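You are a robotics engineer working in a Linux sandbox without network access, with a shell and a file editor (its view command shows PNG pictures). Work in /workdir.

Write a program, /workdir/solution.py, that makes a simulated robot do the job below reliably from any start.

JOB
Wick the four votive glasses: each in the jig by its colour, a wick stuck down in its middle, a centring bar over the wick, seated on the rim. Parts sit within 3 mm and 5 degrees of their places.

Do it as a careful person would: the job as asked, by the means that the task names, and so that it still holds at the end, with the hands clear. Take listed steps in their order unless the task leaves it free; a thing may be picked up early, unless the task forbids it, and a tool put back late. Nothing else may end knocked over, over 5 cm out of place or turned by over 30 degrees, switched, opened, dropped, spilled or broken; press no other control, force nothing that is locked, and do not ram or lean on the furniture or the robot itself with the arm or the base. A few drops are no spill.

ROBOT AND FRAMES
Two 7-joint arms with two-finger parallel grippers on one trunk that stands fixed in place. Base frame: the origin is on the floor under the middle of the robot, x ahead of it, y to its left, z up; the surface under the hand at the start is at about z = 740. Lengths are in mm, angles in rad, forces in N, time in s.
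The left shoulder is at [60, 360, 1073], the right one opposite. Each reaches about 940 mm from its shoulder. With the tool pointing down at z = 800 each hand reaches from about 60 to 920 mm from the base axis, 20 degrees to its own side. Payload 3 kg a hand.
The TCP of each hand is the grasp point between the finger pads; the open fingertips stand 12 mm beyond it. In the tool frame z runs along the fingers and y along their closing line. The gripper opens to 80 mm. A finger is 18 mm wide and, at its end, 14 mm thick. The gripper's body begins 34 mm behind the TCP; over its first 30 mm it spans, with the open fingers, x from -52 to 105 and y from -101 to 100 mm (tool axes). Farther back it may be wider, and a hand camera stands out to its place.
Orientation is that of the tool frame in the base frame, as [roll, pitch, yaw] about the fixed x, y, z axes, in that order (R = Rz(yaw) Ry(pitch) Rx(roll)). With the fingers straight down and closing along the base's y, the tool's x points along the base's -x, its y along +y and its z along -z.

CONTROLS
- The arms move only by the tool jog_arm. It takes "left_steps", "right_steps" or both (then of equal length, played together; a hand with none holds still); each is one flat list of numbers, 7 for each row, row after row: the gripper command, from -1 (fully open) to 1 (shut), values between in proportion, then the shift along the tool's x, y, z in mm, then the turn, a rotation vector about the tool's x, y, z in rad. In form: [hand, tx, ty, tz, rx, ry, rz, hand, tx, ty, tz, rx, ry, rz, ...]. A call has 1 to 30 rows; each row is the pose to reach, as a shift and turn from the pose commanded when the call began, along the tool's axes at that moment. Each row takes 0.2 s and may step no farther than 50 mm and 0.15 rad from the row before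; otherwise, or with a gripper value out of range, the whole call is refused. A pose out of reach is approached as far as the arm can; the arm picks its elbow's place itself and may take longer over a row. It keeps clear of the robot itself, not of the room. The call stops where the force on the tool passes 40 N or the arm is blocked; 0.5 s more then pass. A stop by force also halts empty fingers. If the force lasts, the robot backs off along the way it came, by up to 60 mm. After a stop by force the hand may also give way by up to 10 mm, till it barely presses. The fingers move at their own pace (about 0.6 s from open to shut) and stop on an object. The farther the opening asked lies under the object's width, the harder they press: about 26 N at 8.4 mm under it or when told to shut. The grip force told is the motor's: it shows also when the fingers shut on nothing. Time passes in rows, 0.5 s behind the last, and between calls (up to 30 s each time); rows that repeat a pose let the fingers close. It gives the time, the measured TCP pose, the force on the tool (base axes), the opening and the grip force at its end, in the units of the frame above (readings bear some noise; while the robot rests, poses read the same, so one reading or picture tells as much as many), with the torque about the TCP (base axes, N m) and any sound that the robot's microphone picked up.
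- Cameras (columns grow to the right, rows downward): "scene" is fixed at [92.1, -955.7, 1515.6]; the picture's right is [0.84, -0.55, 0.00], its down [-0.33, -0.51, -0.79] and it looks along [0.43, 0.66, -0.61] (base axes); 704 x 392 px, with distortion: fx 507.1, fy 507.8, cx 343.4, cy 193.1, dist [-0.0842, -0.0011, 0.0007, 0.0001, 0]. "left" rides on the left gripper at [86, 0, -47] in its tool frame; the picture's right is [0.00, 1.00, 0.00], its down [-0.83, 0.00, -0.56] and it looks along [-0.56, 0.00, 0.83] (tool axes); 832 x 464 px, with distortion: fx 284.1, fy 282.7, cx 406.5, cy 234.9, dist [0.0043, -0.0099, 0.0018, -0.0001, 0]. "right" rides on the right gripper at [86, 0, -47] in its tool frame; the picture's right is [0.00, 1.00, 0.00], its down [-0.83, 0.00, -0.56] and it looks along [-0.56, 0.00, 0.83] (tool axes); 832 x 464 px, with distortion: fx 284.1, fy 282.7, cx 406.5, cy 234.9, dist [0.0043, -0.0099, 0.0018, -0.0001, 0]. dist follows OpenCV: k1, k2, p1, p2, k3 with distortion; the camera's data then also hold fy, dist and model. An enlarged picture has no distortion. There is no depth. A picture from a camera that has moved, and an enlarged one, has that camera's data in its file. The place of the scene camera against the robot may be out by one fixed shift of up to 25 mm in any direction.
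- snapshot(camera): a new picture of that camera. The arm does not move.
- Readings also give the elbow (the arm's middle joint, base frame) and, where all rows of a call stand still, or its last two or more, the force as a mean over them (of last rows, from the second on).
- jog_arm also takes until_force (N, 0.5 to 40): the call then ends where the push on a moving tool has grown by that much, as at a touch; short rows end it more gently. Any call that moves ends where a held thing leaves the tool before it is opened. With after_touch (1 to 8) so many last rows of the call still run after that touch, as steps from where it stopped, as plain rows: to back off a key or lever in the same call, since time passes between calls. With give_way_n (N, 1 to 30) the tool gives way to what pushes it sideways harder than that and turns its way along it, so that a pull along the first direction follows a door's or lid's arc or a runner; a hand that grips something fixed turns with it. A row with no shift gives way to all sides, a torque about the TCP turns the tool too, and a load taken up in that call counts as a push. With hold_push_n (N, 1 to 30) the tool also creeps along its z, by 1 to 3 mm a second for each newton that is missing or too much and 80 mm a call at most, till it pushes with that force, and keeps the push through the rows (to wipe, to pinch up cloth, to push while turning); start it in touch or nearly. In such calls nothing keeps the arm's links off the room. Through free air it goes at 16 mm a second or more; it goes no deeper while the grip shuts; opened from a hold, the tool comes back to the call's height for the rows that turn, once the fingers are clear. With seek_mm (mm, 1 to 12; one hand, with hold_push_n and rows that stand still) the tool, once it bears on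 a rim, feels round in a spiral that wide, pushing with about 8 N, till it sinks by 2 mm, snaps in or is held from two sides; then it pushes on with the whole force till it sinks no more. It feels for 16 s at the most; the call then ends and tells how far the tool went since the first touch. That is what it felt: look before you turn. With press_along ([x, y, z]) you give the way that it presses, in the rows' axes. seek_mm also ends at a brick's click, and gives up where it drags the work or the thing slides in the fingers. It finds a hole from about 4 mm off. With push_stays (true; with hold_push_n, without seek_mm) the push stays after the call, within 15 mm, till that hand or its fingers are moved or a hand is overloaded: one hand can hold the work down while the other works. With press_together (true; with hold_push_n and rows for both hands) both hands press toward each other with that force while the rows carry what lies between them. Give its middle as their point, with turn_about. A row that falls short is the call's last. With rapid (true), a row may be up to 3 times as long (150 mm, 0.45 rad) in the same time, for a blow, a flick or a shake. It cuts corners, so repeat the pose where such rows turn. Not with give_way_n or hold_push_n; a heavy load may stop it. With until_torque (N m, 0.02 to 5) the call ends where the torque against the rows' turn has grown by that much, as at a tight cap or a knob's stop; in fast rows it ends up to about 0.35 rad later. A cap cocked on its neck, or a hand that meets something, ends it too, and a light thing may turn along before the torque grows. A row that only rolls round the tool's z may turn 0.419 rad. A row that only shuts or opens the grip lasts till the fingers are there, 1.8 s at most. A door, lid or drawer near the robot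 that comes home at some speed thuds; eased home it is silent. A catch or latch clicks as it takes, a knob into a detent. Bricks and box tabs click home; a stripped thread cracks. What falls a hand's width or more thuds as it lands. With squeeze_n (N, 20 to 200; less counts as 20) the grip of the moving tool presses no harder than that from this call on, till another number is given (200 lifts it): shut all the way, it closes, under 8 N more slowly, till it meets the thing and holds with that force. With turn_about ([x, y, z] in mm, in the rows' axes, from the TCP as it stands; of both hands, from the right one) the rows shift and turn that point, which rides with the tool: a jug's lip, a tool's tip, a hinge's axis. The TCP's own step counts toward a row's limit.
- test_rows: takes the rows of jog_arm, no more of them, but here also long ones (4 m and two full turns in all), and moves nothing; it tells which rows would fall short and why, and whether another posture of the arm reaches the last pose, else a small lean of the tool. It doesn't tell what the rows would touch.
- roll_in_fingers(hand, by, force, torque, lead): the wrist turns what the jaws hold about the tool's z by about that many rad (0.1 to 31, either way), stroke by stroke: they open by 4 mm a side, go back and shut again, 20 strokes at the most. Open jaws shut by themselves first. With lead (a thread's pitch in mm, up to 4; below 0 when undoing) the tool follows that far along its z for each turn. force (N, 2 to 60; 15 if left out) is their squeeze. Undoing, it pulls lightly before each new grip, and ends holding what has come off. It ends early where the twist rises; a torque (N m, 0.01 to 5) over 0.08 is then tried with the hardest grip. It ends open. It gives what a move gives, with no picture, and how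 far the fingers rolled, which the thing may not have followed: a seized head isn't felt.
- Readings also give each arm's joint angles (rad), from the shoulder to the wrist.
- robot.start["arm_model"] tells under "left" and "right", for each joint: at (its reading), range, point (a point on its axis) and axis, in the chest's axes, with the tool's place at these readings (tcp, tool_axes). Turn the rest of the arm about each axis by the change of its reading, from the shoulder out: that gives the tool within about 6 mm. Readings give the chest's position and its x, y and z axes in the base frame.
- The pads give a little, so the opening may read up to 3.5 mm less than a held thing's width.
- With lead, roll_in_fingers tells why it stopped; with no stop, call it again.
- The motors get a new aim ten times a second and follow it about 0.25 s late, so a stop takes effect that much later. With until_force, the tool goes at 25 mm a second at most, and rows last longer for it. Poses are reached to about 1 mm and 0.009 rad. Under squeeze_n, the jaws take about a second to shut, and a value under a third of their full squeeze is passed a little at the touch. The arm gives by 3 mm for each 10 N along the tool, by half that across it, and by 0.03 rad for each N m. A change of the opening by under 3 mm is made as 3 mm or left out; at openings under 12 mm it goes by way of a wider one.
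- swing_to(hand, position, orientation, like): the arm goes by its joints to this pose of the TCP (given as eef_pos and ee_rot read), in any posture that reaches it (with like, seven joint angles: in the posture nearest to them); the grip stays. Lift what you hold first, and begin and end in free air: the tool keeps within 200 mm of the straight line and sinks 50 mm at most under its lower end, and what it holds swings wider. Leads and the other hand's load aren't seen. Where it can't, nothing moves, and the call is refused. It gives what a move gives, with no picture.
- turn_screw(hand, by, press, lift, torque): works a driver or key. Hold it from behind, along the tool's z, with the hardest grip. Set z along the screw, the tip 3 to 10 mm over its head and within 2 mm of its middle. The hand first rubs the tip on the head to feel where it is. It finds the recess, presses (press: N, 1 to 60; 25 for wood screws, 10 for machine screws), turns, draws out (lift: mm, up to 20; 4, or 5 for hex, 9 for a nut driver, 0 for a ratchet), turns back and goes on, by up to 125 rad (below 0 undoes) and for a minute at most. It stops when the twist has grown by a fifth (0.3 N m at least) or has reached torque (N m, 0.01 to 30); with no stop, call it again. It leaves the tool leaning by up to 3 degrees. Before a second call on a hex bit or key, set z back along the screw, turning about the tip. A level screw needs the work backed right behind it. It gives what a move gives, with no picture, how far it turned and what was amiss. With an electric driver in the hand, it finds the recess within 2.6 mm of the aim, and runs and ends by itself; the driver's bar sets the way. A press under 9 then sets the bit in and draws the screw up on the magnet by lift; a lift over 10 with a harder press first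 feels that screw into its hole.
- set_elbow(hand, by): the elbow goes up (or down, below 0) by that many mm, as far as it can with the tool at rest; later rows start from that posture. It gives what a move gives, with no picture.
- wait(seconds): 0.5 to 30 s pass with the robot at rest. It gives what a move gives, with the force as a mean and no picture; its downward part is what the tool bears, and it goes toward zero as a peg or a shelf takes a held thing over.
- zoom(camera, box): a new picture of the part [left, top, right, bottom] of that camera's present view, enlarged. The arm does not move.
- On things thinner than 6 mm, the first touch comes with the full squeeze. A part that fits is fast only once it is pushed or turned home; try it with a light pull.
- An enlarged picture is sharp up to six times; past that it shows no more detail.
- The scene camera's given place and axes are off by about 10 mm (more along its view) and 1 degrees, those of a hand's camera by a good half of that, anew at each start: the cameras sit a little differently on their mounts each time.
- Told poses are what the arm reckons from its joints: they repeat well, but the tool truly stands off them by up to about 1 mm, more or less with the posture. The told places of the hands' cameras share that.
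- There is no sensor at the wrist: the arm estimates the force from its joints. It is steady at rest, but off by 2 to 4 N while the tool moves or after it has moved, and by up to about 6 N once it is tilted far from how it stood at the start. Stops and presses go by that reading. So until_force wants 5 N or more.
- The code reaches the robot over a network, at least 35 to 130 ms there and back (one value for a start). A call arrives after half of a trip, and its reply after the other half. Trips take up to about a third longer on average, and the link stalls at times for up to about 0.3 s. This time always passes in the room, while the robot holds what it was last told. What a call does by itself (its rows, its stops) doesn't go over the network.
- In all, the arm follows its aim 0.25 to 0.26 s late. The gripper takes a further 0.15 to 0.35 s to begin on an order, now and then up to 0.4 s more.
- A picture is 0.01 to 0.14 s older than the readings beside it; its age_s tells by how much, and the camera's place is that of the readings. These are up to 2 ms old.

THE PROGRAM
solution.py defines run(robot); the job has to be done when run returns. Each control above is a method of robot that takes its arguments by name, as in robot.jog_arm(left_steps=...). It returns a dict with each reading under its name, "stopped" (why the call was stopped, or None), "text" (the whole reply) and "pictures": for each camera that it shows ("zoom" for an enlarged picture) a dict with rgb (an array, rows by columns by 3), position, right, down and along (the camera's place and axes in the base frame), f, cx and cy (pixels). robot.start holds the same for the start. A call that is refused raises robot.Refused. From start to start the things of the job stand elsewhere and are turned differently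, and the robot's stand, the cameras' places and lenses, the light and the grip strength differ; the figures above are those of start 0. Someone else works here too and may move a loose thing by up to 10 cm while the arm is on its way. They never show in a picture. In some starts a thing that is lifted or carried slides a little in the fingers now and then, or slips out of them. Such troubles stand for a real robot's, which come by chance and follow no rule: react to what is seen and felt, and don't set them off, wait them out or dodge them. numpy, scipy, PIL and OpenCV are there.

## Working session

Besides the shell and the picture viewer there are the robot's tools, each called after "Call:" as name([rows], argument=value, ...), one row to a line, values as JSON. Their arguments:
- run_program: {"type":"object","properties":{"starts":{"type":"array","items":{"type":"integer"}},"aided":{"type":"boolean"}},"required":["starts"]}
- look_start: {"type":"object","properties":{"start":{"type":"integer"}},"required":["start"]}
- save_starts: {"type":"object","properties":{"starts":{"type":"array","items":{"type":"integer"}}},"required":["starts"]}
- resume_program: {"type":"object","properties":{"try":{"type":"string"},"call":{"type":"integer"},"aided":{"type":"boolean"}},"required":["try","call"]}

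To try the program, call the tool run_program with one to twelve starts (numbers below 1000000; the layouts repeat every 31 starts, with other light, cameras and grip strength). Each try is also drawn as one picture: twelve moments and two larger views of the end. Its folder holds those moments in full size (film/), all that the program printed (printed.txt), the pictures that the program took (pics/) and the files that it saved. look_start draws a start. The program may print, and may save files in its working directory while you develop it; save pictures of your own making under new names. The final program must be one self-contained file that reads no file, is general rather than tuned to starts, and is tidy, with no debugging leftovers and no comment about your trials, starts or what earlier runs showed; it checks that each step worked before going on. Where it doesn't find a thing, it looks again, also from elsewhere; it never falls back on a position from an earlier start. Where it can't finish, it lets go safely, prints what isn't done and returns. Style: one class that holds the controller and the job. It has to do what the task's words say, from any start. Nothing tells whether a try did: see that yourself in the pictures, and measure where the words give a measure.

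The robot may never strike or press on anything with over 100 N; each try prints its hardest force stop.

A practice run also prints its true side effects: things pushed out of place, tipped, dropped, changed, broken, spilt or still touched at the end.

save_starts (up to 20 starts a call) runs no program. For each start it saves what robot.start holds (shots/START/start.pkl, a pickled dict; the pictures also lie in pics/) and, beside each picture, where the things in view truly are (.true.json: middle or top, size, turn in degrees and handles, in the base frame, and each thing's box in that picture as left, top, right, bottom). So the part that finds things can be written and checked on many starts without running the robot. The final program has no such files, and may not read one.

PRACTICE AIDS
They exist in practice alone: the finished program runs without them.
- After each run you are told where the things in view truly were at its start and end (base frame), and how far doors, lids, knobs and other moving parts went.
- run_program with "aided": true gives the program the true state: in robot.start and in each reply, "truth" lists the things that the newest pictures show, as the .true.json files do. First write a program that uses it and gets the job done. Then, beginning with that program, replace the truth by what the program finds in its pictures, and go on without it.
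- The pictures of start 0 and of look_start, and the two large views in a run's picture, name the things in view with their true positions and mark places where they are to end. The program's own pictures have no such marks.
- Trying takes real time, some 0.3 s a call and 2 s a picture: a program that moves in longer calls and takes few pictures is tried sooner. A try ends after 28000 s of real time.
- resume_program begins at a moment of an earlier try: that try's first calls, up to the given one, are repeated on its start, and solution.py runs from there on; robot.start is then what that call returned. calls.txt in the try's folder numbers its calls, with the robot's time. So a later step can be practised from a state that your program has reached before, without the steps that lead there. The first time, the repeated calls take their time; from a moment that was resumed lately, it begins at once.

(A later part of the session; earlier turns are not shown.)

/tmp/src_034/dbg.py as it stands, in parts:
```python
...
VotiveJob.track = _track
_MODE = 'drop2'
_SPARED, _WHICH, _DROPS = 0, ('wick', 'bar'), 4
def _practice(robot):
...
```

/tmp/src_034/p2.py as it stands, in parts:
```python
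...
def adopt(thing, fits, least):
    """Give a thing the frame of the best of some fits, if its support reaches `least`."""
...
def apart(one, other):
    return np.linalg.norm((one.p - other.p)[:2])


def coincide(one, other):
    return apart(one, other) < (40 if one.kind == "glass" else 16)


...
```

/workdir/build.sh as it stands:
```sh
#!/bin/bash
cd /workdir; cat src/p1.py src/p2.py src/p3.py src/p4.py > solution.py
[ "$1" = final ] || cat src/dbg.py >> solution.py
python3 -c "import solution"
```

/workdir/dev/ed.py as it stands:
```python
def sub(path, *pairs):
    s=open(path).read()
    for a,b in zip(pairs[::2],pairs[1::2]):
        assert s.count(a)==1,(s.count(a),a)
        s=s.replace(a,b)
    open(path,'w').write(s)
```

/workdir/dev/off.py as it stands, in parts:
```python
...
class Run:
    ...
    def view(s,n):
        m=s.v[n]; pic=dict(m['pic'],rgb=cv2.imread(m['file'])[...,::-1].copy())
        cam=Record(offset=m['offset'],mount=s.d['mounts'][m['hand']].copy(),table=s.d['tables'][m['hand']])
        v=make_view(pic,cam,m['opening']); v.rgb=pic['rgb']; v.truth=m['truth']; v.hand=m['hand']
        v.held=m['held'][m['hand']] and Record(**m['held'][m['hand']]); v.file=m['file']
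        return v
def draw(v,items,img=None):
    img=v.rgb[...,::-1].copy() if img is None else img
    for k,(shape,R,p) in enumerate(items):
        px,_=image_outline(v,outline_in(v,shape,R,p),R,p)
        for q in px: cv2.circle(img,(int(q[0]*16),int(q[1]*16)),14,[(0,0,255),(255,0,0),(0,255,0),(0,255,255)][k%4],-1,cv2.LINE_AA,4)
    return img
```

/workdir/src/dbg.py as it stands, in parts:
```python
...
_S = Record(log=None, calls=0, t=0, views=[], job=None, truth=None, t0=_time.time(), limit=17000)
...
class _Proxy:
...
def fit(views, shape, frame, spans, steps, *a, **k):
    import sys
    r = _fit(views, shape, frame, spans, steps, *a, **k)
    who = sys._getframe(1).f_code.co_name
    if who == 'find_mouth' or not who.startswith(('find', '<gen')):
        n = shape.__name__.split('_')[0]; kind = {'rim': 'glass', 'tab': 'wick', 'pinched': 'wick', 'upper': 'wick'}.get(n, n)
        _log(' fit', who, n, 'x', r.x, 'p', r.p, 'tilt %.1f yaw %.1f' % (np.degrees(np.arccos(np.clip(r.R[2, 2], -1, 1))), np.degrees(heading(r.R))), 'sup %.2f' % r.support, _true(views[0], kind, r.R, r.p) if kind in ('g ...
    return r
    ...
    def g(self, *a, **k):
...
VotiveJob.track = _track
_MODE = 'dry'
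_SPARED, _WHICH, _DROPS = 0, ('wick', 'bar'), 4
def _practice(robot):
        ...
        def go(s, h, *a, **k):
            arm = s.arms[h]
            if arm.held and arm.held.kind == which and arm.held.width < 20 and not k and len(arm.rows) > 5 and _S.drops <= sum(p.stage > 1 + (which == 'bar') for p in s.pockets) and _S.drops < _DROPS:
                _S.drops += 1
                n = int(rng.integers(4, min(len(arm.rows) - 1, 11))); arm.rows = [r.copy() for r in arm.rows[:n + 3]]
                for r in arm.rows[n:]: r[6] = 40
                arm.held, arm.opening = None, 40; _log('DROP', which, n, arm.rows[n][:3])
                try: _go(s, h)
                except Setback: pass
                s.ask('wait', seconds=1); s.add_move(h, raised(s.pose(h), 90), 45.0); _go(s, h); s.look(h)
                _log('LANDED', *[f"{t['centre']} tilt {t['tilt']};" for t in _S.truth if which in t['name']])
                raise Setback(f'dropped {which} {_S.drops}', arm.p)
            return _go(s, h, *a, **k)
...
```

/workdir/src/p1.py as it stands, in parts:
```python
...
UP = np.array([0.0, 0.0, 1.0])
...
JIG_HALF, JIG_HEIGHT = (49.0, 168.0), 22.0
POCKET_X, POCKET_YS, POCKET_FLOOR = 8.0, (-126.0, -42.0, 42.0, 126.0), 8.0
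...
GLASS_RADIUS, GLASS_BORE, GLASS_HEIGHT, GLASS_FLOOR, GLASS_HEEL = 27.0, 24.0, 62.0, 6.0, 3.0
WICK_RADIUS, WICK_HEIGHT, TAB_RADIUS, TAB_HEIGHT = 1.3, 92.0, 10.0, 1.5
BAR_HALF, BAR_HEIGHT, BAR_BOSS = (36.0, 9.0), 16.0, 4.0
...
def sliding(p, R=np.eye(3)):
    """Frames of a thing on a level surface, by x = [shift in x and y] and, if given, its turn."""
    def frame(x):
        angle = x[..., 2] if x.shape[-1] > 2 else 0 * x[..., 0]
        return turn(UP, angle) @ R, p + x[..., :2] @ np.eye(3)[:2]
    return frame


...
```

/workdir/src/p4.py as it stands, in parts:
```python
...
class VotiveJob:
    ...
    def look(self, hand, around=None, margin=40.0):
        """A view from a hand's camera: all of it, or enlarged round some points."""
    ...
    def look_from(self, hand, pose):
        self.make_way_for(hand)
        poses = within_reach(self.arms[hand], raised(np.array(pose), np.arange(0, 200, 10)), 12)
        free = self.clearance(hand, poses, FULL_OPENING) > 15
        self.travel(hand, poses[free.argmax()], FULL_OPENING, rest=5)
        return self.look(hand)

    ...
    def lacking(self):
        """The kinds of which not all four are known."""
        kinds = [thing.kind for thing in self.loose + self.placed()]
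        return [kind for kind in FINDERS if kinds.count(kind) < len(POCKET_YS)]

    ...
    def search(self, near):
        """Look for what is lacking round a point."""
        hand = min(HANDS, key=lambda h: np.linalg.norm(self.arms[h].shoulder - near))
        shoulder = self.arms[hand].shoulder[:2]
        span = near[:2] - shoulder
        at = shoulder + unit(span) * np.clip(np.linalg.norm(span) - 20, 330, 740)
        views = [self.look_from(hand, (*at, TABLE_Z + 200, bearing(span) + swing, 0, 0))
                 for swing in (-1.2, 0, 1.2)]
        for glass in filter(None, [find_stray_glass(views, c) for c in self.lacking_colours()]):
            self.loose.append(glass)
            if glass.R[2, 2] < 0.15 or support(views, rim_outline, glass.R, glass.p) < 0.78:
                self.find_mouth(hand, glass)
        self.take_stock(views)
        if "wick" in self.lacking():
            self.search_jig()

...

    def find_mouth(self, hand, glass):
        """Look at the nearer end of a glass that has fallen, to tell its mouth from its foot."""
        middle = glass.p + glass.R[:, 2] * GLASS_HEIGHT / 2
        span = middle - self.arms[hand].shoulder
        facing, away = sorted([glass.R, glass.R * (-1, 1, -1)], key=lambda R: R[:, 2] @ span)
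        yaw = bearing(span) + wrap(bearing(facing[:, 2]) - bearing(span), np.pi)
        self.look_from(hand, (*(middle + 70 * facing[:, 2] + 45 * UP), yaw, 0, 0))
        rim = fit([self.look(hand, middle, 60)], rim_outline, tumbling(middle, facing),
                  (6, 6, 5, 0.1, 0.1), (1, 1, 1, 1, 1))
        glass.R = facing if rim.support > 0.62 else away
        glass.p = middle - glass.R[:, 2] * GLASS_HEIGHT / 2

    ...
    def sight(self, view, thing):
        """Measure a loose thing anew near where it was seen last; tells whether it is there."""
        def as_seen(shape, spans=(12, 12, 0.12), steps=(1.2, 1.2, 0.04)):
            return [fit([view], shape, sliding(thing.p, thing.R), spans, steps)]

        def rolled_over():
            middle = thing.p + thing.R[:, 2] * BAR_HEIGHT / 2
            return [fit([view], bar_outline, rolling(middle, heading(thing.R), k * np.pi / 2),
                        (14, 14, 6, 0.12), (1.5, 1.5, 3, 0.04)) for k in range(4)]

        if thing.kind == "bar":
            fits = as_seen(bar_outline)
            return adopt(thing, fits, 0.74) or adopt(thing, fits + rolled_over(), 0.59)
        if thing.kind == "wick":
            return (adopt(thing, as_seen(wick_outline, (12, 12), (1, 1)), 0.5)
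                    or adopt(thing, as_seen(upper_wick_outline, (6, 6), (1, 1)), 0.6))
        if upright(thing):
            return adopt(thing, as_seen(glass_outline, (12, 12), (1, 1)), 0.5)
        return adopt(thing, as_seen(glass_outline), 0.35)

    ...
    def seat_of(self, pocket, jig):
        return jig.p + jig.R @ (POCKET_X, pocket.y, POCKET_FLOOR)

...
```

Call:
run_program(starts=[471,472,473,474,475,476,478,479,480,481,482,484], aided=true)

```text
start 471: the program ran to its end; ended at 371 s after 233 calls; force stops 0; side effects: none; picture: runs/036_start471/film.png
truly, at the start (base frame, mm): green votive glass middle [675.0, 212.0, 771.0], turned 166.0 degrees; votive wick middle [472.0, -434.0, 790.0], turned -122.0 degrees; centring bar middle [479.0, -721.0, 748.0], turned -158.0 degrees; pink votive glass middle [579.0, 72.0, 771.0], turned 21.0 degrees; votive wick middle [518.0, -463.0, 790.0], turned -122.0 degrees; centring bar middle [612.0, -688.0, 748.0], turned -114.0 degrees; blue votive glass middle [539.0, 173.0, 771.0], turned 49.0 degrees; votive wick middle [564.0, -491.0, 790.0], turned -122.0 degrees; centring bar middle [682.0, -627.0, 748.0], turned 99.0 degrees; yellow votive glass middle [605.0, -16.0, 771.0], turned -179.0 degrees; votive wick middle [610.0, -520.0, 790.0], turned -122.0 degrees; centring bar middle [869.0, -598.0, 748.0], turned -111.0 degrees; leaflet middle [857.0, -187.0, 873.0], turned -81.0 degrees
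truly, at the end (base frame, mm): green votive glass middle [621.0, -127.0, 779.0], turned 135.0 degrees; votive wick middle [483.0, -133.0, 786.0], turned -81.0 degrees; centring bar middle [621.0, -127.0, 814.0], turned 180.0 degrees; pink votive glass middle [620.0, -211.0, 779.0], turned -8.0 degrees; votive wick middle [483.0, -233.0, 786.0], turned -101.0 degrees; centring bar middle [621.0, -296.0, 814.0], turned 180.0 degrees; blue votive glass middle [621.0, -295.0, 779.0], turned -1.0 degrees; votive wick middle [443.0, -313.0, 786.0], turned -98.0 degrees; centring bar middle [621.0, -379.0, 814.0], turned -180.0 degrees; yellow votive glass middle [621.0, -379.0, 779.0], turned 151.0 degrees; votive wick middle [403.0, -194.0, 786.0], turned -78.0 degrees; centring bar middle [621.0, -212.0, 814.0], turned 0.0 degrees; release board middle [540.0, -476.0, 742.0], turned -122.0 degrees; leaflet middle [857.0, -187.0, 873.0], turned -81.0 degrees
Not done: yellow wick stuck down, blue wick stuck down, pink wick stuck down, green wick stuck down.

start 472: the program ran to its end; ended at 402 s after 238 calls; force stops 0; side effects: none; picture: runs/036_start472/film.png
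truly, at the start (base frame, mm): green votive glass middle [708.0, 162.0, 771.0], turned -22.0 degrees; votive wick middle [630.0, -436.0, 790.0], turned -89.0 degrees; centring bar middle [633.0, -709.0, 748.0], turned -176.0 degrees; pink votive glass middle [530.0, 69.0, 771.0], turned -86.0 degrees; votive wick middle [684.0, -435.0, 790.0], turned -89.0 degrees; centring bar middle [584.0, -533.0, 748.0], turned -121.0 degrees; blue votive glass middle [546.0, 240.0, 771.0], turned 177.0 degrees; votive wick middle [738.0, -434.0, 790.0], turned -89.0 degrees; centring bar middle [627.0, -631.0, 748.0], turned -128.0 degrees; yellow votive glass middle [710.0, 36.0, 771.0], turned 72.0 degrees; votive wick middle [792.0, -433.0, 790.0], turned -89.0 degrees; centring bar middle [898.0, -571.0, 748.0], turned 164.0 degrees; leaflet middle [885.0, -110.0, 873.0], turned -85.0 degrees
truly, at the end (base frame, mm): green votive glass middle [621.0, -77.0, 779.0], turned -43.0 degrees; votive wick middle [482.0, -83.0, 786.0], turned -52.0 degrees; centring bar middle [621.0, -77.0, 814.0], turned -180.0 degrees; pink votive glass middle [621.0, -161.0, 779.0], turned -95.0 degrees; votive wick middle [482.0, -183.0, 786.0], turned -62.0 degrees; centring bar middle [621.0, -160.0, 814.0], turned -179.0 degrees; blue votive glass middle [621.0, -245.0, 779.0], turned 117.0 degrees; votive wick middle [483.0, -283.0, 786.0], turned -72.0 degrees; centring bar middle [620.0, -244.0, 814.0], turned -180.0 degrees; yellow votive glass middle [620.0, -330.0, 779.0], turned 51.0 degrees; votive wick middle [483.0, -383.0, 786.0], turned -82.0 degrees; centring bar middle [620.0, -330.0, 814.0], turned 0.0 degrees; release board middle [710.0, -434.0, 742.0], turned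 -89.0 degrees; leaflet middle [885.0, -110.0, 873.0], turned -85.0 degrees
Not done: yellow wick stuck down, blue wick stuck down, pink wick stuck down, green wick stuck down.

start 473: the program ran to its end; ended at 420 s after 248 calls; force stops 0; side effects: none; picture: runs/036_start473/film.png
truly, at the start (base frame, mm): green votive glass middle [734.0, 219.0, 771.0], turned 39.0 degrees; votive wick middle [616.0, -488.0, 790.0], turned -65.0 degrees; centring bar middle [590.0, -671.0, 748.0], turned 115.0 degrees; pink votive glass middle [552.0, -81.0, 771.0], turned -144.0 degrees; votive wick middle [665.0, -465.0, 790.0], turned -65.0 degrees; centring bar middle [699.0, -617.0, 748.0], turned -67.0 degrees; blue votive glass middle [611.0, 211.0, 771.0], turned 54.0 degrees; votive wick middle [714.0, -443.0, 790.0], turned -65.0 degrees; centring bar middle [768.0, -613.0, 748.0], turned -59.0 degrees; yellow votive glass middle [808.0, 33.0, 771.0], turned 5.0 degrees; votive wick middle [763.0, -420.0, 790.0], turned -65.0 degrees; centring bar middle [859.0, -507.0, 748.0], turned -102.0 degrees
truly, at the end (base frame, mm): green votive glass middle [721.0, -77.0, 779.0], turned 9.0 degrees; votive wick middle [583.0, -83.0, 786.0], turned -21.0 degrees; centring bar middle [720.0, -77.0, 814.0], turned 180.0 degrees; pink votive glass middle [721.0, -161.0, 779.0], turned -164.0 degrees; votive wick middle [583.0, -183.0, 786.0], turned -32.0 degrees; centring bar middle [721.0, -161.0, 814.0], turned 0.0 degrees; blue votive glass middle [721.0, -245.0, 779.0], turned 14.0 degrees; votive wick middle [583.0, -283.0, 786.0], turned -42.0 degrees; centring bar middle [720.0, -244.0, 814.0], turned 0.0 degrees; yellow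 votive glass middle [721.0, -329.0, 779.0], turned 5.0 degrees; votive wick middle [562.0, -384.0, 786.0], turned -52.0 degrees; centring bar middle [721.0, -329.0, 814.0], turned -180.0 degrees; release board middle [688.0, -454.0, 742.0], turned -65.0 degrees; leaflet middle [1001.0, -141.0, 873.0], turned -99.0 degrees
Not done: yellow wick stuck down, blue wick stuck down, pink wick stuck down, green wick stuck down.

start 474: the program ran to its end; ended at 395 s after 248 calls; force stops 0; side effects: none; picture: runs/036_start474/film.png
truly, at the start (base frame, mm): green votive glass middle [791.0, 180.0, 771.0], turned 42.0 degrees; votive wick middle [683.0, -428.0, 790.0], turned -84.0 degrees; centring bar middle [585.0, -496.0, 748.0], turned -8.0 degrees; pink votive glass middle [524.0, 149.0, 771.0], turned -156.0 degrees; votive wick middle [737.0, -423.0, 790.0], turned -84.0 degrees; centring bar middle [610.0, -572.0, 748.0], turned -172.0 degrees; blue votive glass middle [688.0, 240.0, 771.0], turned -63.0 degrees; votive wick middle [790.0, -418.0, 790.0], turned -84.0 degrees; centring bar middle [706.0, -518.0, 748.0], turned -100.0 degrees; yellow votive glass middle [659.0, 128.0, 771.0], turned -29.0 degrees; votive wick middle [844.0, -413.0, 790.0], turned -84.0 degrees; centring bar middle [886.0, -509.0, 748.0], turned -174.0 degrees
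truly, at the end (base frame, mm): green votive glass middle [671.0, -27.0, 779.0], turned 22.0 degrees; votive wick middle [533.0, -32.0, 786.0], turned -46.0 degrees; centring bar middle [671.0, -111.0, 814.0], turned 0.0 degrees; pink votive glass middle [671.0, -111.0, 779.0], turned -176.0 degrees; votive wick middle [533.0, -133.0, 786.0], turned -55.0 degrees; centring bar middle [671.0, -194.0, 814.0], turned 180.0 degrees; blue votive glass middle [671.0, -194.0, 779.0], turned -114.0 degrees; votive wick middle [533.0, -232.0, 786.0], turned -66.0 degrees; centring bar middle [671.0, -279.0, 814.0], turned -180.0 degrees; yellow votive glass middle [671.0, -279.0, 779.0], turned -69.0 degrees; votive wick middle [473.0, -293.0, 786.0], turned -66.0 degrees; centring bar middle [671.0, -26.0, 814.0], turned 0.0 degrees; release board middle [762.0, -420.0, 742.0], turned -85.0 degrees; leaflet middle [994.0, -120.0, 873.0], turned -93.0 degrees
Not done: yellow wick stuck down, blue wick stuck down, pink wick stuck down, green wick stuck down.

start 475: the program ran to its end; ended at 397 s after 239 calls; force stops 0; side effects: none; picture: runs/036_start475/film.png
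truly, at the start (base frame, mm): green votive glass middle [686.0, 162.0, 771.0], turned 96.0 degrees; votive wick middle [635.0, -412.0, 790.0], turned -76.0 degrees; centring bar middle [470.0, -509.0, 748.0], turned -53.0 degrees; pink votive glass middle [470.0, 113.0, 771.0], turned -157.0 degrees; votive wick middle [687.0, -399.0, 790.0], turned -76.0 degrees; centring bar middle [535.0, -383.0, 748.0], turned -68.0 degrees; blue votive glass middle [491.0, 229.0, 771.0], turned -89.0 degrees; votive wick middle [740.0, -386.0, 790.0], turned -76.0 degrees; centring bar middle [752.0, -558.0, 748.0], turned -105.0 degrees; yellow votive glass middle [723.0, -32.0, 771.0], turned -103.0 degrees; votive wick middle [792.0, -373.0, 790.0], turned -76.0 degrees; centring bar middle [824.0, -520.0, 748.0], turned -5.0 degrees; release board middle [713.0, -392.0, 742.0], turned -76.0 degrees; leaflet middle [958.0, -260.0, 873.0], turned -91.0 degrees
truly, at the end (base frame, mm): green votive glass middle [621.0, -27.0, 779.0], turned 74.0 degrees; votive wick middle [483.0, -33.0, 786.0], turned -25.0 degrees; centring bar middle [620.0, -111.0, 814.0], turned 0.0 degrees; pink votive glass middle [620.0, -111.0, 779.0], turned -167.0 degrees; votive wick middle [483.0, -133.0, 786.0], turned -35.0 degrees; centring bar middle [622.0, -195.0, 814.0], turned 0.0 degrees; blue votive glass middle [621.0, -195.0, 779.0], turned -139.0 degrees; votive wick middle [484.0, -234.0, 786.0], turned -68.0 degrees; centring bar middle [622.0, -278.0, 814.0], turned -180.0 degrees; yellow votive glass middle [621.0, -279.0, 779.0], turned -113.0 degrees; votive wick middle [443.0, -313.0, 786.0], turned -68.0 degrees; centring bar middle [621.0, -27.0, 814.0], turned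 0.0 degrees; release board middle [712.0, -392.0, 742.0], turned -76.0 degrees; leaflet middle [958.0, -260.0, 873.0], turned -91.0 degrees
Trying again: a glass is no longer where it was seen.
Not done: yellow wick stuck down, blue wick stuck down, pink wick stuck down, green wick stuck down.

start 476: the program ran to its end; ended at 387 s after 237 calls; force stops 0; side effects: none; picture: runs/036_start476/film.png
truly, at the start (base frame, mm): green votive glass middle [674.0, 237.0, 771.0], turned 72.0 degrees; votive wick middle [668.0, -440.0, 790.0], turned -93.0 degrees; centring bar middle [521.0, -487.0, 748.0], turned -73.0 degrees; pink votive glass middle [451.0, 4.0, 771.0], turned 90.0 degrees; votive wick middle [722.0, -443.0, 790.0], turned -93.0 degrees; centring bar middle [647.0, -572.0, 748.0], turned -60.0 degrees; blue votive glass middle [516.0, 251.0, 771.0], turned 46.0 degrees; votive wick middle [776.0, -446.0, 790.0], turned -93.0 degrees; centring bar middle [580.0, -592.0, 748.0], turned -95.0 degrees; yellow votive glass middle [635.0, 151.0, 771.0], turned 108.0 degrees; votive wick middle [830.0, -450.0, 790.0], turned -93.0 degrees; centring bar middle [717.0, -575.0, 748.0], turned 92.0 degrees; leaflet middle [861.0, -124.0, 873.0], turned -89.0 degrees
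truly, at the end (base frame, mm): green votive glass middle [621.0, -27.0, 779.0], turned 52.0 degrees; votive wick middle [483.0, -33.0, 786.0], turned -48.0 degrees; centring bar middle [621.0, -110.0, 814.0], turned 0.0 degrees; pink votive glass middle [621.0, -111.0, 779.0], turned 89.0 degrees; votive wick middle [483.0, -133.0, 786.0], turned -58.0 degrees; centring bar middle [621.0, -26.0, 814.0], turned 0.0 degrees; blue votive glass middle [621.0, -195.0, 779.0], turned -14.0 degrees; votive wick middle [482.0, -233.0, 786.0], turned -78.0 degrees; centring bar middle [620.0, -196.0, 814.0], turned 0.0 degrees; yellow votive glass middle [621.0, -279.0, 779.0], turned 58.0 degrees; votive wick middle [483.0, -333.0, 786.0], turned -99.0 degrees; centring bar middle [621.0, -279.0, 814.0], turned 180.0 degrees; leaflet middle [861.0, -124.0, 873.0], turned -89.0 degrees; release board middle [748.0, -444.0, 742.0], turned -94.0 degrees
Not done: yellow wick stuck down, blue wick stuck down, pink wick stuck down, green wick stuck down.

start 478: the program ran to its end; ended at 317 s after 208 calls; force stops 0; side effects: none; picture: runs/036_start478/film.png
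truly, at the start (base frame, mm): green votive glass middle [763.0, 91.0, 771.0], turned -121.0 degrees; votive wick middle [535.0, -445.0, 790.0], turned -97.0 degrees; centring bar middle [524.0, -680.0, 748.0], turned 31.0 degrees; pink votive glass middle [503.0, 1.0, 771.0], turned 105.0 degrees; votive wick middle [588.0, -452.0, 790.0], turned -97.0 degrees; centring bar middle [602.0, -578.0, 748.0], turned -119.0 degrees; blue votive glass middle [665.0, 103.0, 771.0], turned -144.0 degrees; votive wick middle [642.0, -459.0, 790.0], turned -97.0 degrees; centring bar middle [787.0, -505.0, 748.0], turned -122.0 degrees; yellow votive glass middle [727.0, -14.0, 771.0], turned -113.0 degrees; votive wick middle [696.0, -466.0, 790.0], turned -97.0 degrees; centring bar middle [725.0, -664.0, 748.0], turned 12.0 degrees; release board middle [614.0, -455.0, 742.0], turned -97.0 degrees
truly, at the end (base frame, mm): green votive glass middle [621.0, -77.0, 779.0], turned -141.0 degrees; votive wick middle [483.0, -83.0, 786.0], turned -59.0 degrees; centring bar middle [621.0, -77.0, 814.0], turned 0.0 degrees; pink votive glass middle [621.0, -161.0, 779.0], turned 85.0 degrees; votive wick middle [483.0, -184.0, 786.0], turned -69.0 degrees; centring bar middle [620.0, -245.0, 814.0], turned -180.0 degrees; blue votive glass middle [621.0, -245.0, 779.0], turned -174.0 degrees; votive wick middle [483.0, -284.0, 786.0], turned -79.0 degrees; centring bar middle [621.0, -329.0, 814.0], turned -180.0 degrees; yellow votive glass middle [621.0, -329.0, 779.0], turned -133.0 degrees; votive wick middle [442.0, -364.0, 786.0], turned -89.0 degrees; centring bar middle [621.0, -162.0, 814.0], turned 0.0 degrees; release board middle [614.0, -454.0, 742.0], turned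 -98.0 degrees; leaflet middle [932.0, -190.0, 873.0], turned -83.0 degrees
Not done: yellow wick stuck down, blue wick stuck down, pink wick stuck down, green wick stuck down.

start 479: the program ran to its end; ended at 363 s after 227 calls; force stops 0; side effects: none; picture: runs/036_start479/film.png
truly, at the start (base frame, mm): green votive glass middle [853.0, 109.0, 771.0], turned -113.0 degrees; votive wick middle [565.0, -423.0, 790.0], turned -108.0 degrees; centring bar middle [591.0, -587.0, 748.0], turned -167.0 degrees; pink votive glass middle [585.0, 54.0, 771.0], turned 86.0 degrees; votive wick middle [616.0, -439.0, 790.0], turned -108.0 degrees; centring bar middle [690.0, -625.0, 748.0], turned -75.0 degrees; blue votive glass middle [670.0, 166.0, 771.0], turned -63.0 degrees; votive wick middle [668.0, -456.0, 790.0], turned -108.0 degrees; centring bar middle [841.0, -457.0, 748.0], turned -74.0 degrees; yellow votive glass middle [746.0, 19.0, 771.0], turned -180.0 degrees; votive wick middle [719.0, -472.0, 790.0], turned -108.0 degrees; centring bar middle [846.0, -613.0, 748.0], turned -97.0 degrees; release board middle [641.0, -447.0, 742.0], turned -108.0 degrees; leaflet middle [903.0, -177.0, 873.0], turned -86.0 degrees
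truly, at the end (base frame, mm): green votive glass middle [671.0, -77.0, 779.0], turned -133.0 degrees; votive wick middle [532.0, -85.0, 786.0], turned -67.0 degrees; centring bar middle [671.0, -77.0, 814.0], turned 180.0 degrees; pink votive glass middle [671.0, -162.0, 779.0], turned 66.0 degrees; votive wick middle [532.0, -184.0, 786.0], turned -77.0 degrees; centring bar middle [670.0, -162.0, 814.0], turned 0.0 degrees; blue votive glass middle [670.0, -245.0, 779.0], turned -103.0 degrees; votive wick middle [533.0, -285.0, 786.0], turned -87.0 degrees; centring bar middle [670.0, -246.0, 814.0], turned 0.0 degrees; yellow votive glass middle [671.0, -329.0, 779.0], turned 161.0 degrees; votive wick middle [472.0, -344.0, 786.0], turned -97.0 degrees; centring bar middle [670.0, -329.0, 814.0], turned 180.0 degrees; release board middle [641.0, -447.0, 742.0], turned -108.0 degrees; leaflet middle [903.0, -177.0, 873.0], turned -86.0 degrees
Not done: yellow wick stuck down, blue wick stuck down, pink wick stuck down, green wick stuck down.

start 480: the program ran to its end; ended at 390 s after 241 calls; force stops 0; side effects: none; picture: runs/036_start480/film.png
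truly, at the start (base frame, mm): green votive glass middle [652.0, 52.0, 771.0], turned 89.0 degrees; votive wick middle [619.0, -496.0, 790.0], turned -95.0 degrees; centring bar middle [489.0, -574.0, 748.0], turned -135.0 degrees; pink votive glass middle [481.0, -13.0, 771.0], turned -174.0 degrees; votive wick middle [673.0, -502.0, 790.0], turned -95.0 degrees; centring bar middle [646.0, -611.0, 748.0], turned -64.0 degrees; blue votive glass middle [539.0, 125.0, 771.0], turned 112.0 degrees; votive wick middle [727.0, -507.0, 790.0], turned -95.0 degrees; centring bar middle [765.0, -666.0, 748.0], turned -109.0 degrees; yellow votive glass middle [720.0, -155.0, 771.0], turned 87.0 degrees; votive wick middle [780.0, -512.0, 790.0], turned -95.0 degrees; centring bar middle [894.0, -575.0, 748.0], turned -91.0 degrees
truly, at the end (base frame, mm): green votive glass middle [621.0, -127.0, 779.0], turned 79.0 degrees; votive wick middle [483.0, -133.0, 786.0], turned -47.0 degrees; centring bar middle [621.0, -380.0, 814.0], turned 180.0 degrees; pink votive glass middle [621.0, -211.0, 779.0], turned 156.0 degrees; votive wick middle [483.0, -234.0, 786.0], turned -67.0 degrees; centring bar middle [621.0, -212.0, 814.0], turned 0.0 degrees; blue votive glass middle [621.0, -295.0, 779.0], turned 62.0 degrees; votive wick middle [443.0, -314.0, 786.0], turned -29.0 degrees; centring bar middle [621.0, -296.0, 814.0], turned -180.0 degrees; yellow votive glass middle [621.0, -379.0, 779.0], turned 77.0 degrees; votive wick middle [423.0, -514.0, 786.0], turned -108.0 degrees; centring bar middle [621.0, -127.0, 814.0], turned 0.0 degrees; release board middle [698.0, -504.0, 742.0], turned -95.0 degrees; leaflet middle [890.0, -222.0, 873.0], turned -94.0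 degrees
Not done: yellow wick stuck down, blue wick stuck down, pink wick stuck down, green wick stuck down.

start 481: the program ran to its end; ended at 330 s after 214 calls; force stops 0; side effects: none; picture: runs/036_start481/film.png
truly, at the start (base frame, mm): green votive glass middle [689.0, 45.0, 771.0], turned -127.0 degrees; votive wick middle [653.0, -448.0, 790.0], turned -91.0 degrees; centring bar middle [548.0, -625.0, 748.0], turned 53.0 degrees; pink votive glass middle [487.0, -99.0, 771.0], turned 77.0 degrees; votive wick middle [707.0, -449.0, 790.0], turned -91.0 degrees; centring bar middle [626.0, -619.0, 748.0], turned -107.0 degrees; blue votive glass middle [529.0, 111.0, 771.0], turned -58.0 degrees; votive wick middle [761.0, -450.0, 790.0], turned -91.0 degrees; centring bar middle [712.0, -633.0, 748.0], turned -87.0 degrees; yellow votive glass middle [783.0, -113.0, 771.0], turned 57.0 degrees; votive wick middle [815.0, -452.0, 790.0], turned -91.0 degrees; centring bar middle [798.0, -599.0, 748.0], turned 124.0 degrees; release board middle [733.0, -450.0, 742.0], turned -91.0 degrees; leaflet middle [960.0, -138.0, 873.0], turned -89.0 degrees
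truly, at the end (base frame, mm): green votive glass middle [621.0, -77.0, 779.0], turned -137.0 degrees; votive wick middle [483.0, -84.0, 786.0], turned -58.0 degrees; centring bar middle [620.0, -78.0, 814.0], turned 0.0 degrees; pink votive glass middle [621.0, -161.0, 779.0], turned 67.0 degrees; votive wick middle [483.0, -183.0, 786.0], turned -67.0 degrees; centring bar middle [620.0, -161.0, 814.0], turned -180.0 degrees; blue votive glass middle [621.0, -245.0, 779.0], turned -98.0 degrees; votive wick middle [483.0, -284.0, 786.0], turned -78.0 degrees; centring bar middle [622.0, -329.0, 814.0], turned 0.0 degrees; yellow votive glass middle [621.0, -329.0, 779.0], turned 47.0 degrees; votive wick middle [483.0, -384.0, 786.0], turned -88.0 degrees; centring bar middle [620.0, -245.0, 814.0], turned -180.0 degrees; release board middle [733.0, -449.0, 742.0], turned -92.0 degrees; leaflet middle [960.0, -138.0, 873.0], turned -89.0 degrees
Not done: yellow wick stuck down, blue wick stuck down, pink wick stuck down, green wick stuck down.

start 482: the program ran to its end; ended at 360 s after 223 calls; force stops 0; side effects: none; picture: runs/036_start482/film.png
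truly, at the start (base frame, mm): green votive glass middle [818.0, 175.0, 771.0], turned 45.0 degrees; votive wick middle [612.0, -411.0, 790.0], turned -93.0 degrees; centring bar middle [473.0, -453.0, 748.0], turned -30.0 degrees; pink votive glass middle [528.0, -18.0, 771.0], turned 157.0 degrees; votive wick middle [666.0, -414.0, 790.0], turned -93.0 degrees; centring bar middle [635.0, -584.0, 748.0], turned -65.0 degrees; blue votive glass middle [518.0, 133.0, 771.0], turned -158.0 degrees; votive wick middle [720.0, -417.0, 790.0], turned -93.0 degrees; centring bar middle [657.0, -506.0, 748.0], turned -25.0 degrees; yellow votive glass middle [829.0, 17.0, 771.0], turned 18.0 degrees; votive wick middle [774.0, -420.0, 790.0], turned -93.0 degrees; centring bar middle [757.0, -624.0, 748.0], turned -13.0 degrees; release board middle [692.0, -415.0, 742.0], turned -93.0 degrees
truly, at the end (base frame, mm): green votive glass middle [671.0, -27.0, 779.0], turned 25.0 degrees; votive wick middle [533.0, -33.0, 786.0], turned -57.0 degrees; centring bar middle [670.0, -196.0, 814.0], turned 0.0 degrees; pink votive glass middle [671.0, -111.0, 779.0], turned 156.0 degrees; votive wick middle [532.0, -133.0, 786.0], turned -67.0 degrees; centring bar middle [671.0, -279.0, 814.0], turned 0.0 degrees; blue votive glass middle [671.0, -195.0, 779.0], turned 151.0 degrees; votive wick middle [532.0, -233.0, 786.0], turned -77.0 degrees; centring bar middle [671.0, -26.0, 814.0], turned 0.0 degrees; yellow votive glass middle [671.0, -279.0, 779.0], turned 28.0 degrees; votive wick middle [513.0, -333.0, 786.0], turned -86.0 degrees; centring bar middle [671.0, -111.0, 814.0], turned 0.0 degrees; release board middle [692.0, -415.0, 742.0], turned -93.0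 degrees; leaflet middle [980.0, -255.0, 873.0], turned -85.0 degrees
Not done: yellow wick stuck down, blue wick stuck down, pink wick stuck down, green wick stuck down.

start 484: the program ran to its end; ended at 416 s after 260 calls; force stops 0; side effects: none; picture: runs/036_start484/film.png
truly, at the start (base frame, mm): green votive glass middle [741.0, 220.0, 771.0], turned -64.0 degrees; votive wick middle [679.0, -405.0, 790.0], turned -77.0 degrees; centring bar middle [469.0, -425.0, 748.0], turned 23.0 degrees; pink votive glass middle [476.0, 30.0, 771.0], turned -152.0 degrees; votive wick middle [731.0, -393.0, 790.0], turned -77.0 degrees; centring bar middle [545.0, -527.0, 748.0], turned -71.0 degrees; blue votive glass middle [548.0, 207.0, 771.0], turned -39.0 degrees; votive wick middle [784.0, -380.0, 790.0], turned -77.0 degrees; centring bar middle [719.0, -510.0, 748.0], turned -68.0 degrees; yellow votive glass middle [723.0, 43.0, 771.0], turned 12.0 degrees; votive wick middle [836.0, -368.0, 790.0], turned -77.0 degrees; centring bar middle [883.0, -566.0, 748.0], turned -70.0 degrees; leaflet middle [935.0, -47.0, 873.0], turned -86.0 degrees; release board middle [757.0, -387.0, 742.0], turned -77.0 degrees
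truly, at the end (base frame, mm): green votive glass middle [621.0, -27.0, 779.0], turned -84.0 degrees; votive wick middle [483.0, -34.0, 786.0], turned -26.0 degrees; centring bar middle [621.0, -28.0, 814.0], turned 1.0 degrees; pink votive glass middle [621.0, -111.0, 779.0], turned -173.0 degrees; votive wick middle [483.0, -133.0, 786.0], turned -49.0 degrees; centring bar middle [620.0, -112.0, 814.0], turned 0.0 degrees; blue votive glass middle [621.0, -195.0, 779.0], turned -89.0 degrees; votive wick middle [462.0, -214.0, 786.0], turned -59.0 degrees; centring bar middle [621.0, -195.0, 814.0], turned 0.0 degrees; yellow votive glass middle [621.0, -279.0, 779.0], turned -8.0 degrees; votive wick middle [402.0, -155.0, 786.0], turned -49.0 degrees; centring bar middle [620.0, -278.0, 814.0], turned 180.0 degrees; release board middle [757.0, -386.0, 742.0], turned -77.0 degrees; leaflet middle [935.0, -47.0, 873.0], turned -86.0 degrees
Trying again: a glass slipped out of the fingers.
Not done: yellow wick stuck down, blue wick stuck down, pink wick stuck down, green wick stuck down.
```

```bash
cd /workdir; cat > dev/stats.py <<'E'
import re,glob,collections,numpy as np
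D=collections.defaultdict(list)
for f in sorted(glob.glob('runs/0[23]*/log.txt')):
    if int(f[5:8])<25: continue
    for l in open(f):
        m=re.search(r'^\[(\d+) .* fit (\S+) (\S+) x .* tilt (\S+) yaw \S+ sup (\S+)(?: ERR \[([^\]]*)\] truetilt (\d+))?',l)
        if m:
            who={'as_seen':'sight'}.get(m[2],m[2]); e=np.linalg.norm(np.array(m[6].split(),float)[:2]) if m[6] else -1
            D[who,m[3]].append((float(m[5]),e,f[5:17],m[1],m[4]))
for k,v in D.items():
    v.sort(); s=[x[0] for x in v]
    print(k,len(v),np.percentile(s,[0,1,5,50]).round(2))
for k in (('sight','glass'),('sight','wick'),('sight_rim','rim'),('sight_rim','bridged')):
    print(k); print(*[f'{x[0]} e{x[1]:.1f} {x[2][:3]}/{x[2][-3:]}:{x[3]} t{x[4]}' for x in D[k] if 0.15<x[0]<0.62][:40],sep=' | ')
E
python3 dev/stats.py
```

```text
('sight', 'glass') 690 [-0.03  0.04  0.45  0.91]
('<genexpr>', 'glass') 1372 [0.   0.07 0.12 0.43]
('seat_glass', 'jig') 348 [0.31 0.45 0.57 0.78]
('sight_held', 'glass') 1044 [0.33 0.51 0.56 0.86]
('sight_rim', 'rim') 554 [0.32 0.71 0.76 0.91]
('find_mouth', 'rim') 42 [0.39 0.41 0.44 0.76]
('sight', 'wick') 207 [0.16 0.19 0.68 0.85]
('sight_held', 'pinched') 324 [0.66 0.7  0.73 0.82]
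('sight', 'bar') 422 [0.06 0.24 0.4  0.88]
('sight_held', 'bar') 300 [0.28 0.78 0.88 0.95]
('sight_rim', 'bridged') 291 [0.66 0.68 0.73 0.91]
('set_wick_down', 'wick') 44 [0.58 0.62 0.74 0.88]
('search_jig', 'upper') 126 [0.24 0.27 0.29 0.36]
('sight_fallen', 'upper') 5 [-0.02 -0.02 -0.02  0.24]
('sight_fallen', 'bar') 32 [0.21 0.22 0.25 0.41]
('check_bar', 'bar') 96 [0.72 0.79 0.83 0.88]
('rolled_over', 'bar') 4 [0.27 0.27 0.28 0.36]
('sight', 'glass')
0.35 e-1.0 025/426:256 t0.0 | 0.37 e0.4 025/429:282 t0.0 | 0.37 e1.8 025/429:294 t0.0 | 0.38 e0.6 029/425:145 tnan | 0.38 e4.5 025/430:181 t93.0 | 0.39 e-1.0 025/426:268 t0.0 | 0.39 e4.0 025/430:194 t92.9 | 0.4 e-1.0 025/424:207 t0.0 | 0.4 e-1.0 025/424:219 t0.0 | 0.4 e-1.0 026/426:170 t0.0 | 0.4 e1.1 026/426:80 t73.1 | 0.4 e1.9 025/422:254 t0.0 | 0.4 e3.4 025/430:207 t93.3 | 0.41 e-1.0 025/424:231 t0.0 | 0.41 e1.9 025/431:204 t89.6 | 0.42 e-1.0 025/424:195 t0.0 | 0.42 e-1.0 025/426:244 t0.0 | 0.42 e2.1 025/422:241 t0.0 | 0.44 e0.9 029/425:129 t0.0 | 0.44 e3.0 025/426:212 t90.1 | 0.45 e0.2 025/430:135 t89.8 | 0.45 e3.9 026/429:158 t90.0 | 0.45 e4.9 035/465:155 t89.5 | 0.46 e-1.0 026/426:153 t0.0 | 0.46 e0.3 035/468:117 t0.0 | 0.46 e0.4 026/425:190 t0.0 | 0.46 e2.2 026/425:177 t0.0 | 0.47 e-1.0 026/426:136 t0.0 | 0.48 e0.8 026/425:164 t0.0 | 0.49 e-1.0 026/426:117 t0.0 | 0.49 e0.5 025/422:205 t0.0 | 0.49 e2.7 026/425:203 t0.0 | 0.49 e4.6 026/436:218 t90.0 | 0.5 e0.3 025/429:249 t0.0 | 0.5 e0.5 026/426:91 t0.0 | 0.5 e1.3 027/426:168 t0.0 | 0.51 e0.6 025/429:261 t0.0 | 0.51 e2.2 035/470:203 t91.2 | 0.51 e3.0 025/422:217 t0.0 | 0.51 e9.0 025/429:207 t8.2
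('sight', 'wick')
0.16 e173.5 034/455:212 t0.0 | 0.16 e175.3 034/458:184 t0.0 | 0.19 e176.0 034/458:214 t0.0 | 0.21 e240.4 034/458:314 t0.0 | 0.45 e0.6 033/455:348 t0.0 | 0.45 e2.8 034/455:164 t0.0 | 0.47 e0.5 033/455:403 t0.0 | 0.48 e0.3 033/455:458 t0.0
('sight_rim', 'rim')
0.32 e0.5 025/422:229 t0.0 | 0.38 e0.4 025/429:270 t0.0 | 0.39 e-1.0 025/424:182 t0.0 | 0.39 e-1.0 026/426:100 t0.0
('sight_rim', 'bridged')
```

```bash
cd /workdir; grep -h "fit as_seen glass\|fit sight glass" runs/03[0-6]*/log.txt | grep "tilt 0.0" | grep -o "sup [0-9.]*" | awk '{print $2}' | sort -n | awk '$1>0.2' | head -30 | tr '\n' ' '; grep "fit as_seen glass\|calib" runs/035_start468/log.txt | cut -c1-170; python3 - <<'E'
exec(open('/workdir/dev/off.py').read())
r=Run(35,468); v=r.view(117)
for z in (737,738,739,740,741,742,743):
    f=fit([v],glass_outline,sliding(np.array([650.66,290.14,z])),(12,12),(1,1)); print(z,f.p,round(f.support,2))
f=fit([v],glass_outline,sliding(np.array([650.66,290.14,739.14])),(12,12),(1,1))
cv2.imwrite('/tmp/g.png',draw(v,[(glass_outline,f.R,f.p)]))
E
```

```text
0.46 0.64 0.69 0.70 0.71 0.74 0.74 0.74 0.76 0.76 0.76 0.77 0.77 0.77 0.78 0.78 0.79 0.79 0.79 0.79 0.80 0.80 0.80 0.80 0.80 0.80 0.81 0.81 0.82 0.82 [20 27.9s r38] calib [4, 4, 4, 3] [ 0.28 -1.82  2.77] [-0.75 -0.64  0.3 ] jig [ 663.49 -153.39  740.  ] -0.04 sup 0.85
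[32 47.5s r59] calib [4, 4, 4, 4] [ 2.29 -1.21 11.2 ] [-0.32  0.26  0.45] jig [ 662.52 -152.88  740.  ] 0.20 sup 0.83
[51 83.5s r146]  fit as_seen glass x [ -0.77 -11.55] p [545.71  41.12 740.  ] tilt 0.0 yaw 0.0 sup 0.04 ERR [ 88.71 -34.88   0.  ] truetilt 0
[67 113.9s r191]  fit as_seen glass x [1.02 0.23] p [456.98  76.42 739.6 ] tilt 0.0 yaw 0.0 sup 0.79 ERR [-0.02  0.42 -0.4 ] truetilt 0
[85 153.2s r270]  fit as_seen glass x [0.05 0.37] p [566.41 -62.73 739.12] tilt 0.0 yaw 0.0 sup 0.93 ERR [ 0.41  0.27 -0.88] truetilt 0
[99 174.1s r297]  fit as_seen glass x [0.99 1.12] p [651.36 290.02 740.  ] tilt 0.0 yaw 0.0 sup 0.74 ERR [-0.64  0.02  0.  ] truetilt 0
[117 209.6s r361]  fit as_seen glass x [1.53 0.1 ] p [652.19 290.24 739.14] tilt 0.0 yaw 0.0 sup 0.46 ERR [ 0.19  0.24 -0.86] truetilt 0
[133 239.6s r405]  fit as_seen glass x [0.87 0.41] p [651.65 290.11 739.57] tilt 0.0 yaw 0.0 sup 0.64 ERR [-0.35  0.11 -0.43] truetilt 0
[146 259.0s r433]  fit as_seen glass x [0.48 0.76] p [567.99 196.2  740.  ] tilt 0.0 yaw 0.0 sup 0.82 ERR [-1.01  0.2   0.  ] truetilt 0
[165 294.6s r482]  fit as_seen glass x [ 0.74 -0.15] p [561.37 159.52 739.58] tilt 0.0 yaw 0.0 sup 0.76 ERR [ 0.37  0.52 -0.42] truetilt 0
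[177 316.7s r505]  fit as_seen glass x [-1.    0.15] p [533.13   6.58 740.  ] tilt 0.0 yaw -49.9 sup 0.86 ERR [ 0.13 -0.42  0.  ] truetilt 0
[193 343.3s r541]  fit as_seen glass x [0.72 0.81] p [710.02 166.33 740.  ] tilt 0.0 yaw 0.0 sup 0.87 ERR [0.02 0.33 0.  ] truetilt 0
[211 381.6s r585]  fit as_seen glass x [ 0.05 -0.66] p [561.62  60.37 739.82] tilt 0.0 yaw 0.0 sup 0.89 ERR [-0.38 -0.63 -0.18] truetilt 0
737 [653.89 290.23 737.  ] 0.3
738 [653.18 290.19 738.  ] 0.33
739 [652.39 290.27 739.  ] 0.43
740 [651.4  290.22 740.  ] 0.72
741 [650.61 290.51 741.  ] 0.6
742 [649.14 290.3  742.  ] 0.37
743 [649.85 290.32 743.  ] 0.35
```

View /tmp/g.png

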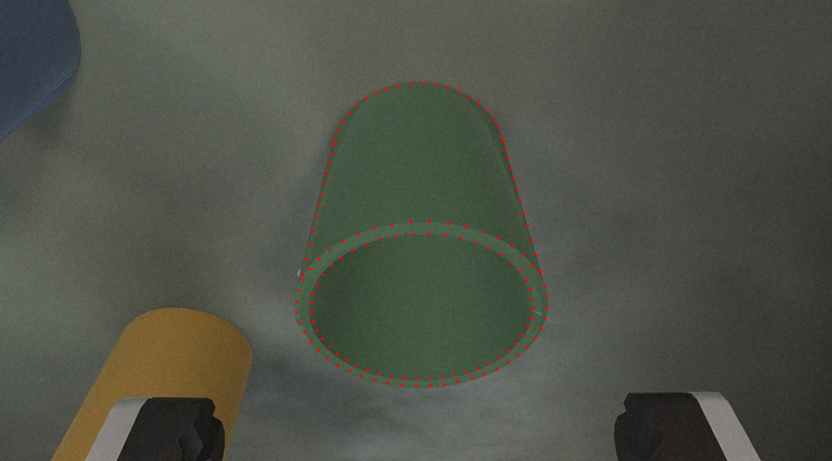

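```bash
cd /workdir; python3 - <<'E'
import glob,re
for f in sorted(glob.glob('runs/*/log.txt')):
    L=open(f).read().split('\n'); last=None
    for i,l in enumerate(L):
        if ' picked ' in l: last=i
        if 'SETBACK' in l and 'slipped' in l and last:
            print(f[5:17], l.split('SETBACK')[1][:40], '| calls since pick:', [re.sub(r'.*jog \S+ (\d+) (\{[^}]*\})?.*',r'\1\2',x) for x in L[last:i] if ' jog ' in x])
E
```

```text
019_start318  seat_glass a glass slipped out of the f | calls since pick: ['6']
020_start406  seat_glass a glass slipped out of the f | calls since pick: ['6']
021_start416  seat_glass a glass slipped out of the f | calls since pick: ['7']
025_start426  set_aside a glass slipped out of the fi | calls since pick: ['7']
025_start426  seat_glass a glass slipped out of the f | calls since pick: ['9']
030_start440  set_aside a glass slipped out of the fi | calls since pick: ['5']
030_start440  lay_bar a bar slipped out of the finger | calls since pick: ['9']
030_start447  lay_bar a bar slipped out of the finger | calls since pick: ['8']
031_start508  set_aside a glass slipped out of the fi | calls since pick: ['7']
031_start511  seat_glass a glass slipped out of the f | calls since pick: ['7']
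034_start452  seat_glass a glass slipped out of the f | calls since pick: ['7']
034_start455  seat_glass a glass slipped out of the f | calls since pick: ['8']
035_start465  seat_glass a glass slipped out of the f | calls since pick: ['9']
035_start470  seat_glass a glass slipped out of the f | calls since pick: ['7']
036_start484  seat_glass a glass slipped out of the f | calls since pick: ['6']
```

```bash
cd /workdir; python3 - <<'E'
import sys; sys.path.insert(0,'dev')
from ed import sub
s=open('src/p4.py').read()
a=s.index('        if "wick" in self.lacking():\n            self.search_jig()'); b=s.index('    def find_mouth(self')
s=s[:a]+'''        for kind in {"wick", "bar"}.intersection(self.lacking()):
            self.search_jig(kind)

    def search_jig(self, kind):
        """Look for a wick or a bar that has come down on the jig, or where it belongs."""
        seats, views = np.array([self.seat_of(pocket, self.jig) for pocket in self.pockets]), []
        for y in (110, 0, -110):
            self.look_from("right", (*(seats.mean(0) + (-60, y, 270)), 0, 0, 0))
            views.append(self.look("right", seats + WICK_HEIGHT * UP, 75))
        shape, stage, level, play, spans, steps = {
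            "wick": (upper_wick_outline, 1, GLASS_FLOOR, GLASS_BORE, (54, 44), (1, 1)),
            "bar": (bar_outline, 2, GLASS_HEIGHT - BAR_BOSS, 7, (54, 44, 1.57), (3, 3, 0.1)),
        }[kind]
        for pocket, seat in zip(self.pockets, seats):
            if kind in pocket.parts or kind not in self.lacking():
                continue
            thing = Record(kind=kind, colour=None)
            fits = [fit(views, shape, sliding(seat + z * UP), spans, steps)
                    for z in (level, JIG_HEIGHT - POCKET_FLOOR)]
            if not adopt(thing, fits, 0.6) or any(coincide(thing, t) for t in self.loose):
                continue
            if pocket.stage == stage and apart(thing, pocket.parts["glass"]) < play:
                pocket.parts[kind] = thing
            else:
                self.loose.append(thing)

'''+s[b:]
open('src/p4.py','w').write(s)
sub('src/p4.py','''        def as_seen(shape, spans=(12, 12, 0.12), steps=(1.2, 1.2, 0.04)):
            return [fit([view], shape, sliding(thing.p, thing.R), spans, steps)]
''','''        def as_seen(shape, spans=(12, 12, 0.12), steps=(1.2, 1.2, 0.04), rises=(0,)):
            return [fit([view], shape, sliding(thing.p + rise * UP, thing.R), spans, steps)
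                    for rise in rises]
''','''            return adopt(thing, as_seen(glass_outline, (12, 12), (1, 1)), 0.5)
''','''            return any(adopt(thing, as_seen(glass_outline, (12, 12), (1, 1), rises), 0.55)
                       for rises in ((0,), (-2, -1, 1, 2)))
''')
sub('src/dbg.py',"_MODE = 'dry'\n","_MODE = 'drop2'\n","0, ('wick', 'bar'), 4","0, ('bar',), 4",
'''and not k and len(arm.rows) > 5 and _S.drops <=''','''and (('until_force' in k and arm.p[2] > 850) if _S.drops == 0 else not k) and len(arm.rows) > 5 and _S.drops <=''')
E
./build.sh; awk 'length>100' src/p?.py
```

```text
(no output)
```

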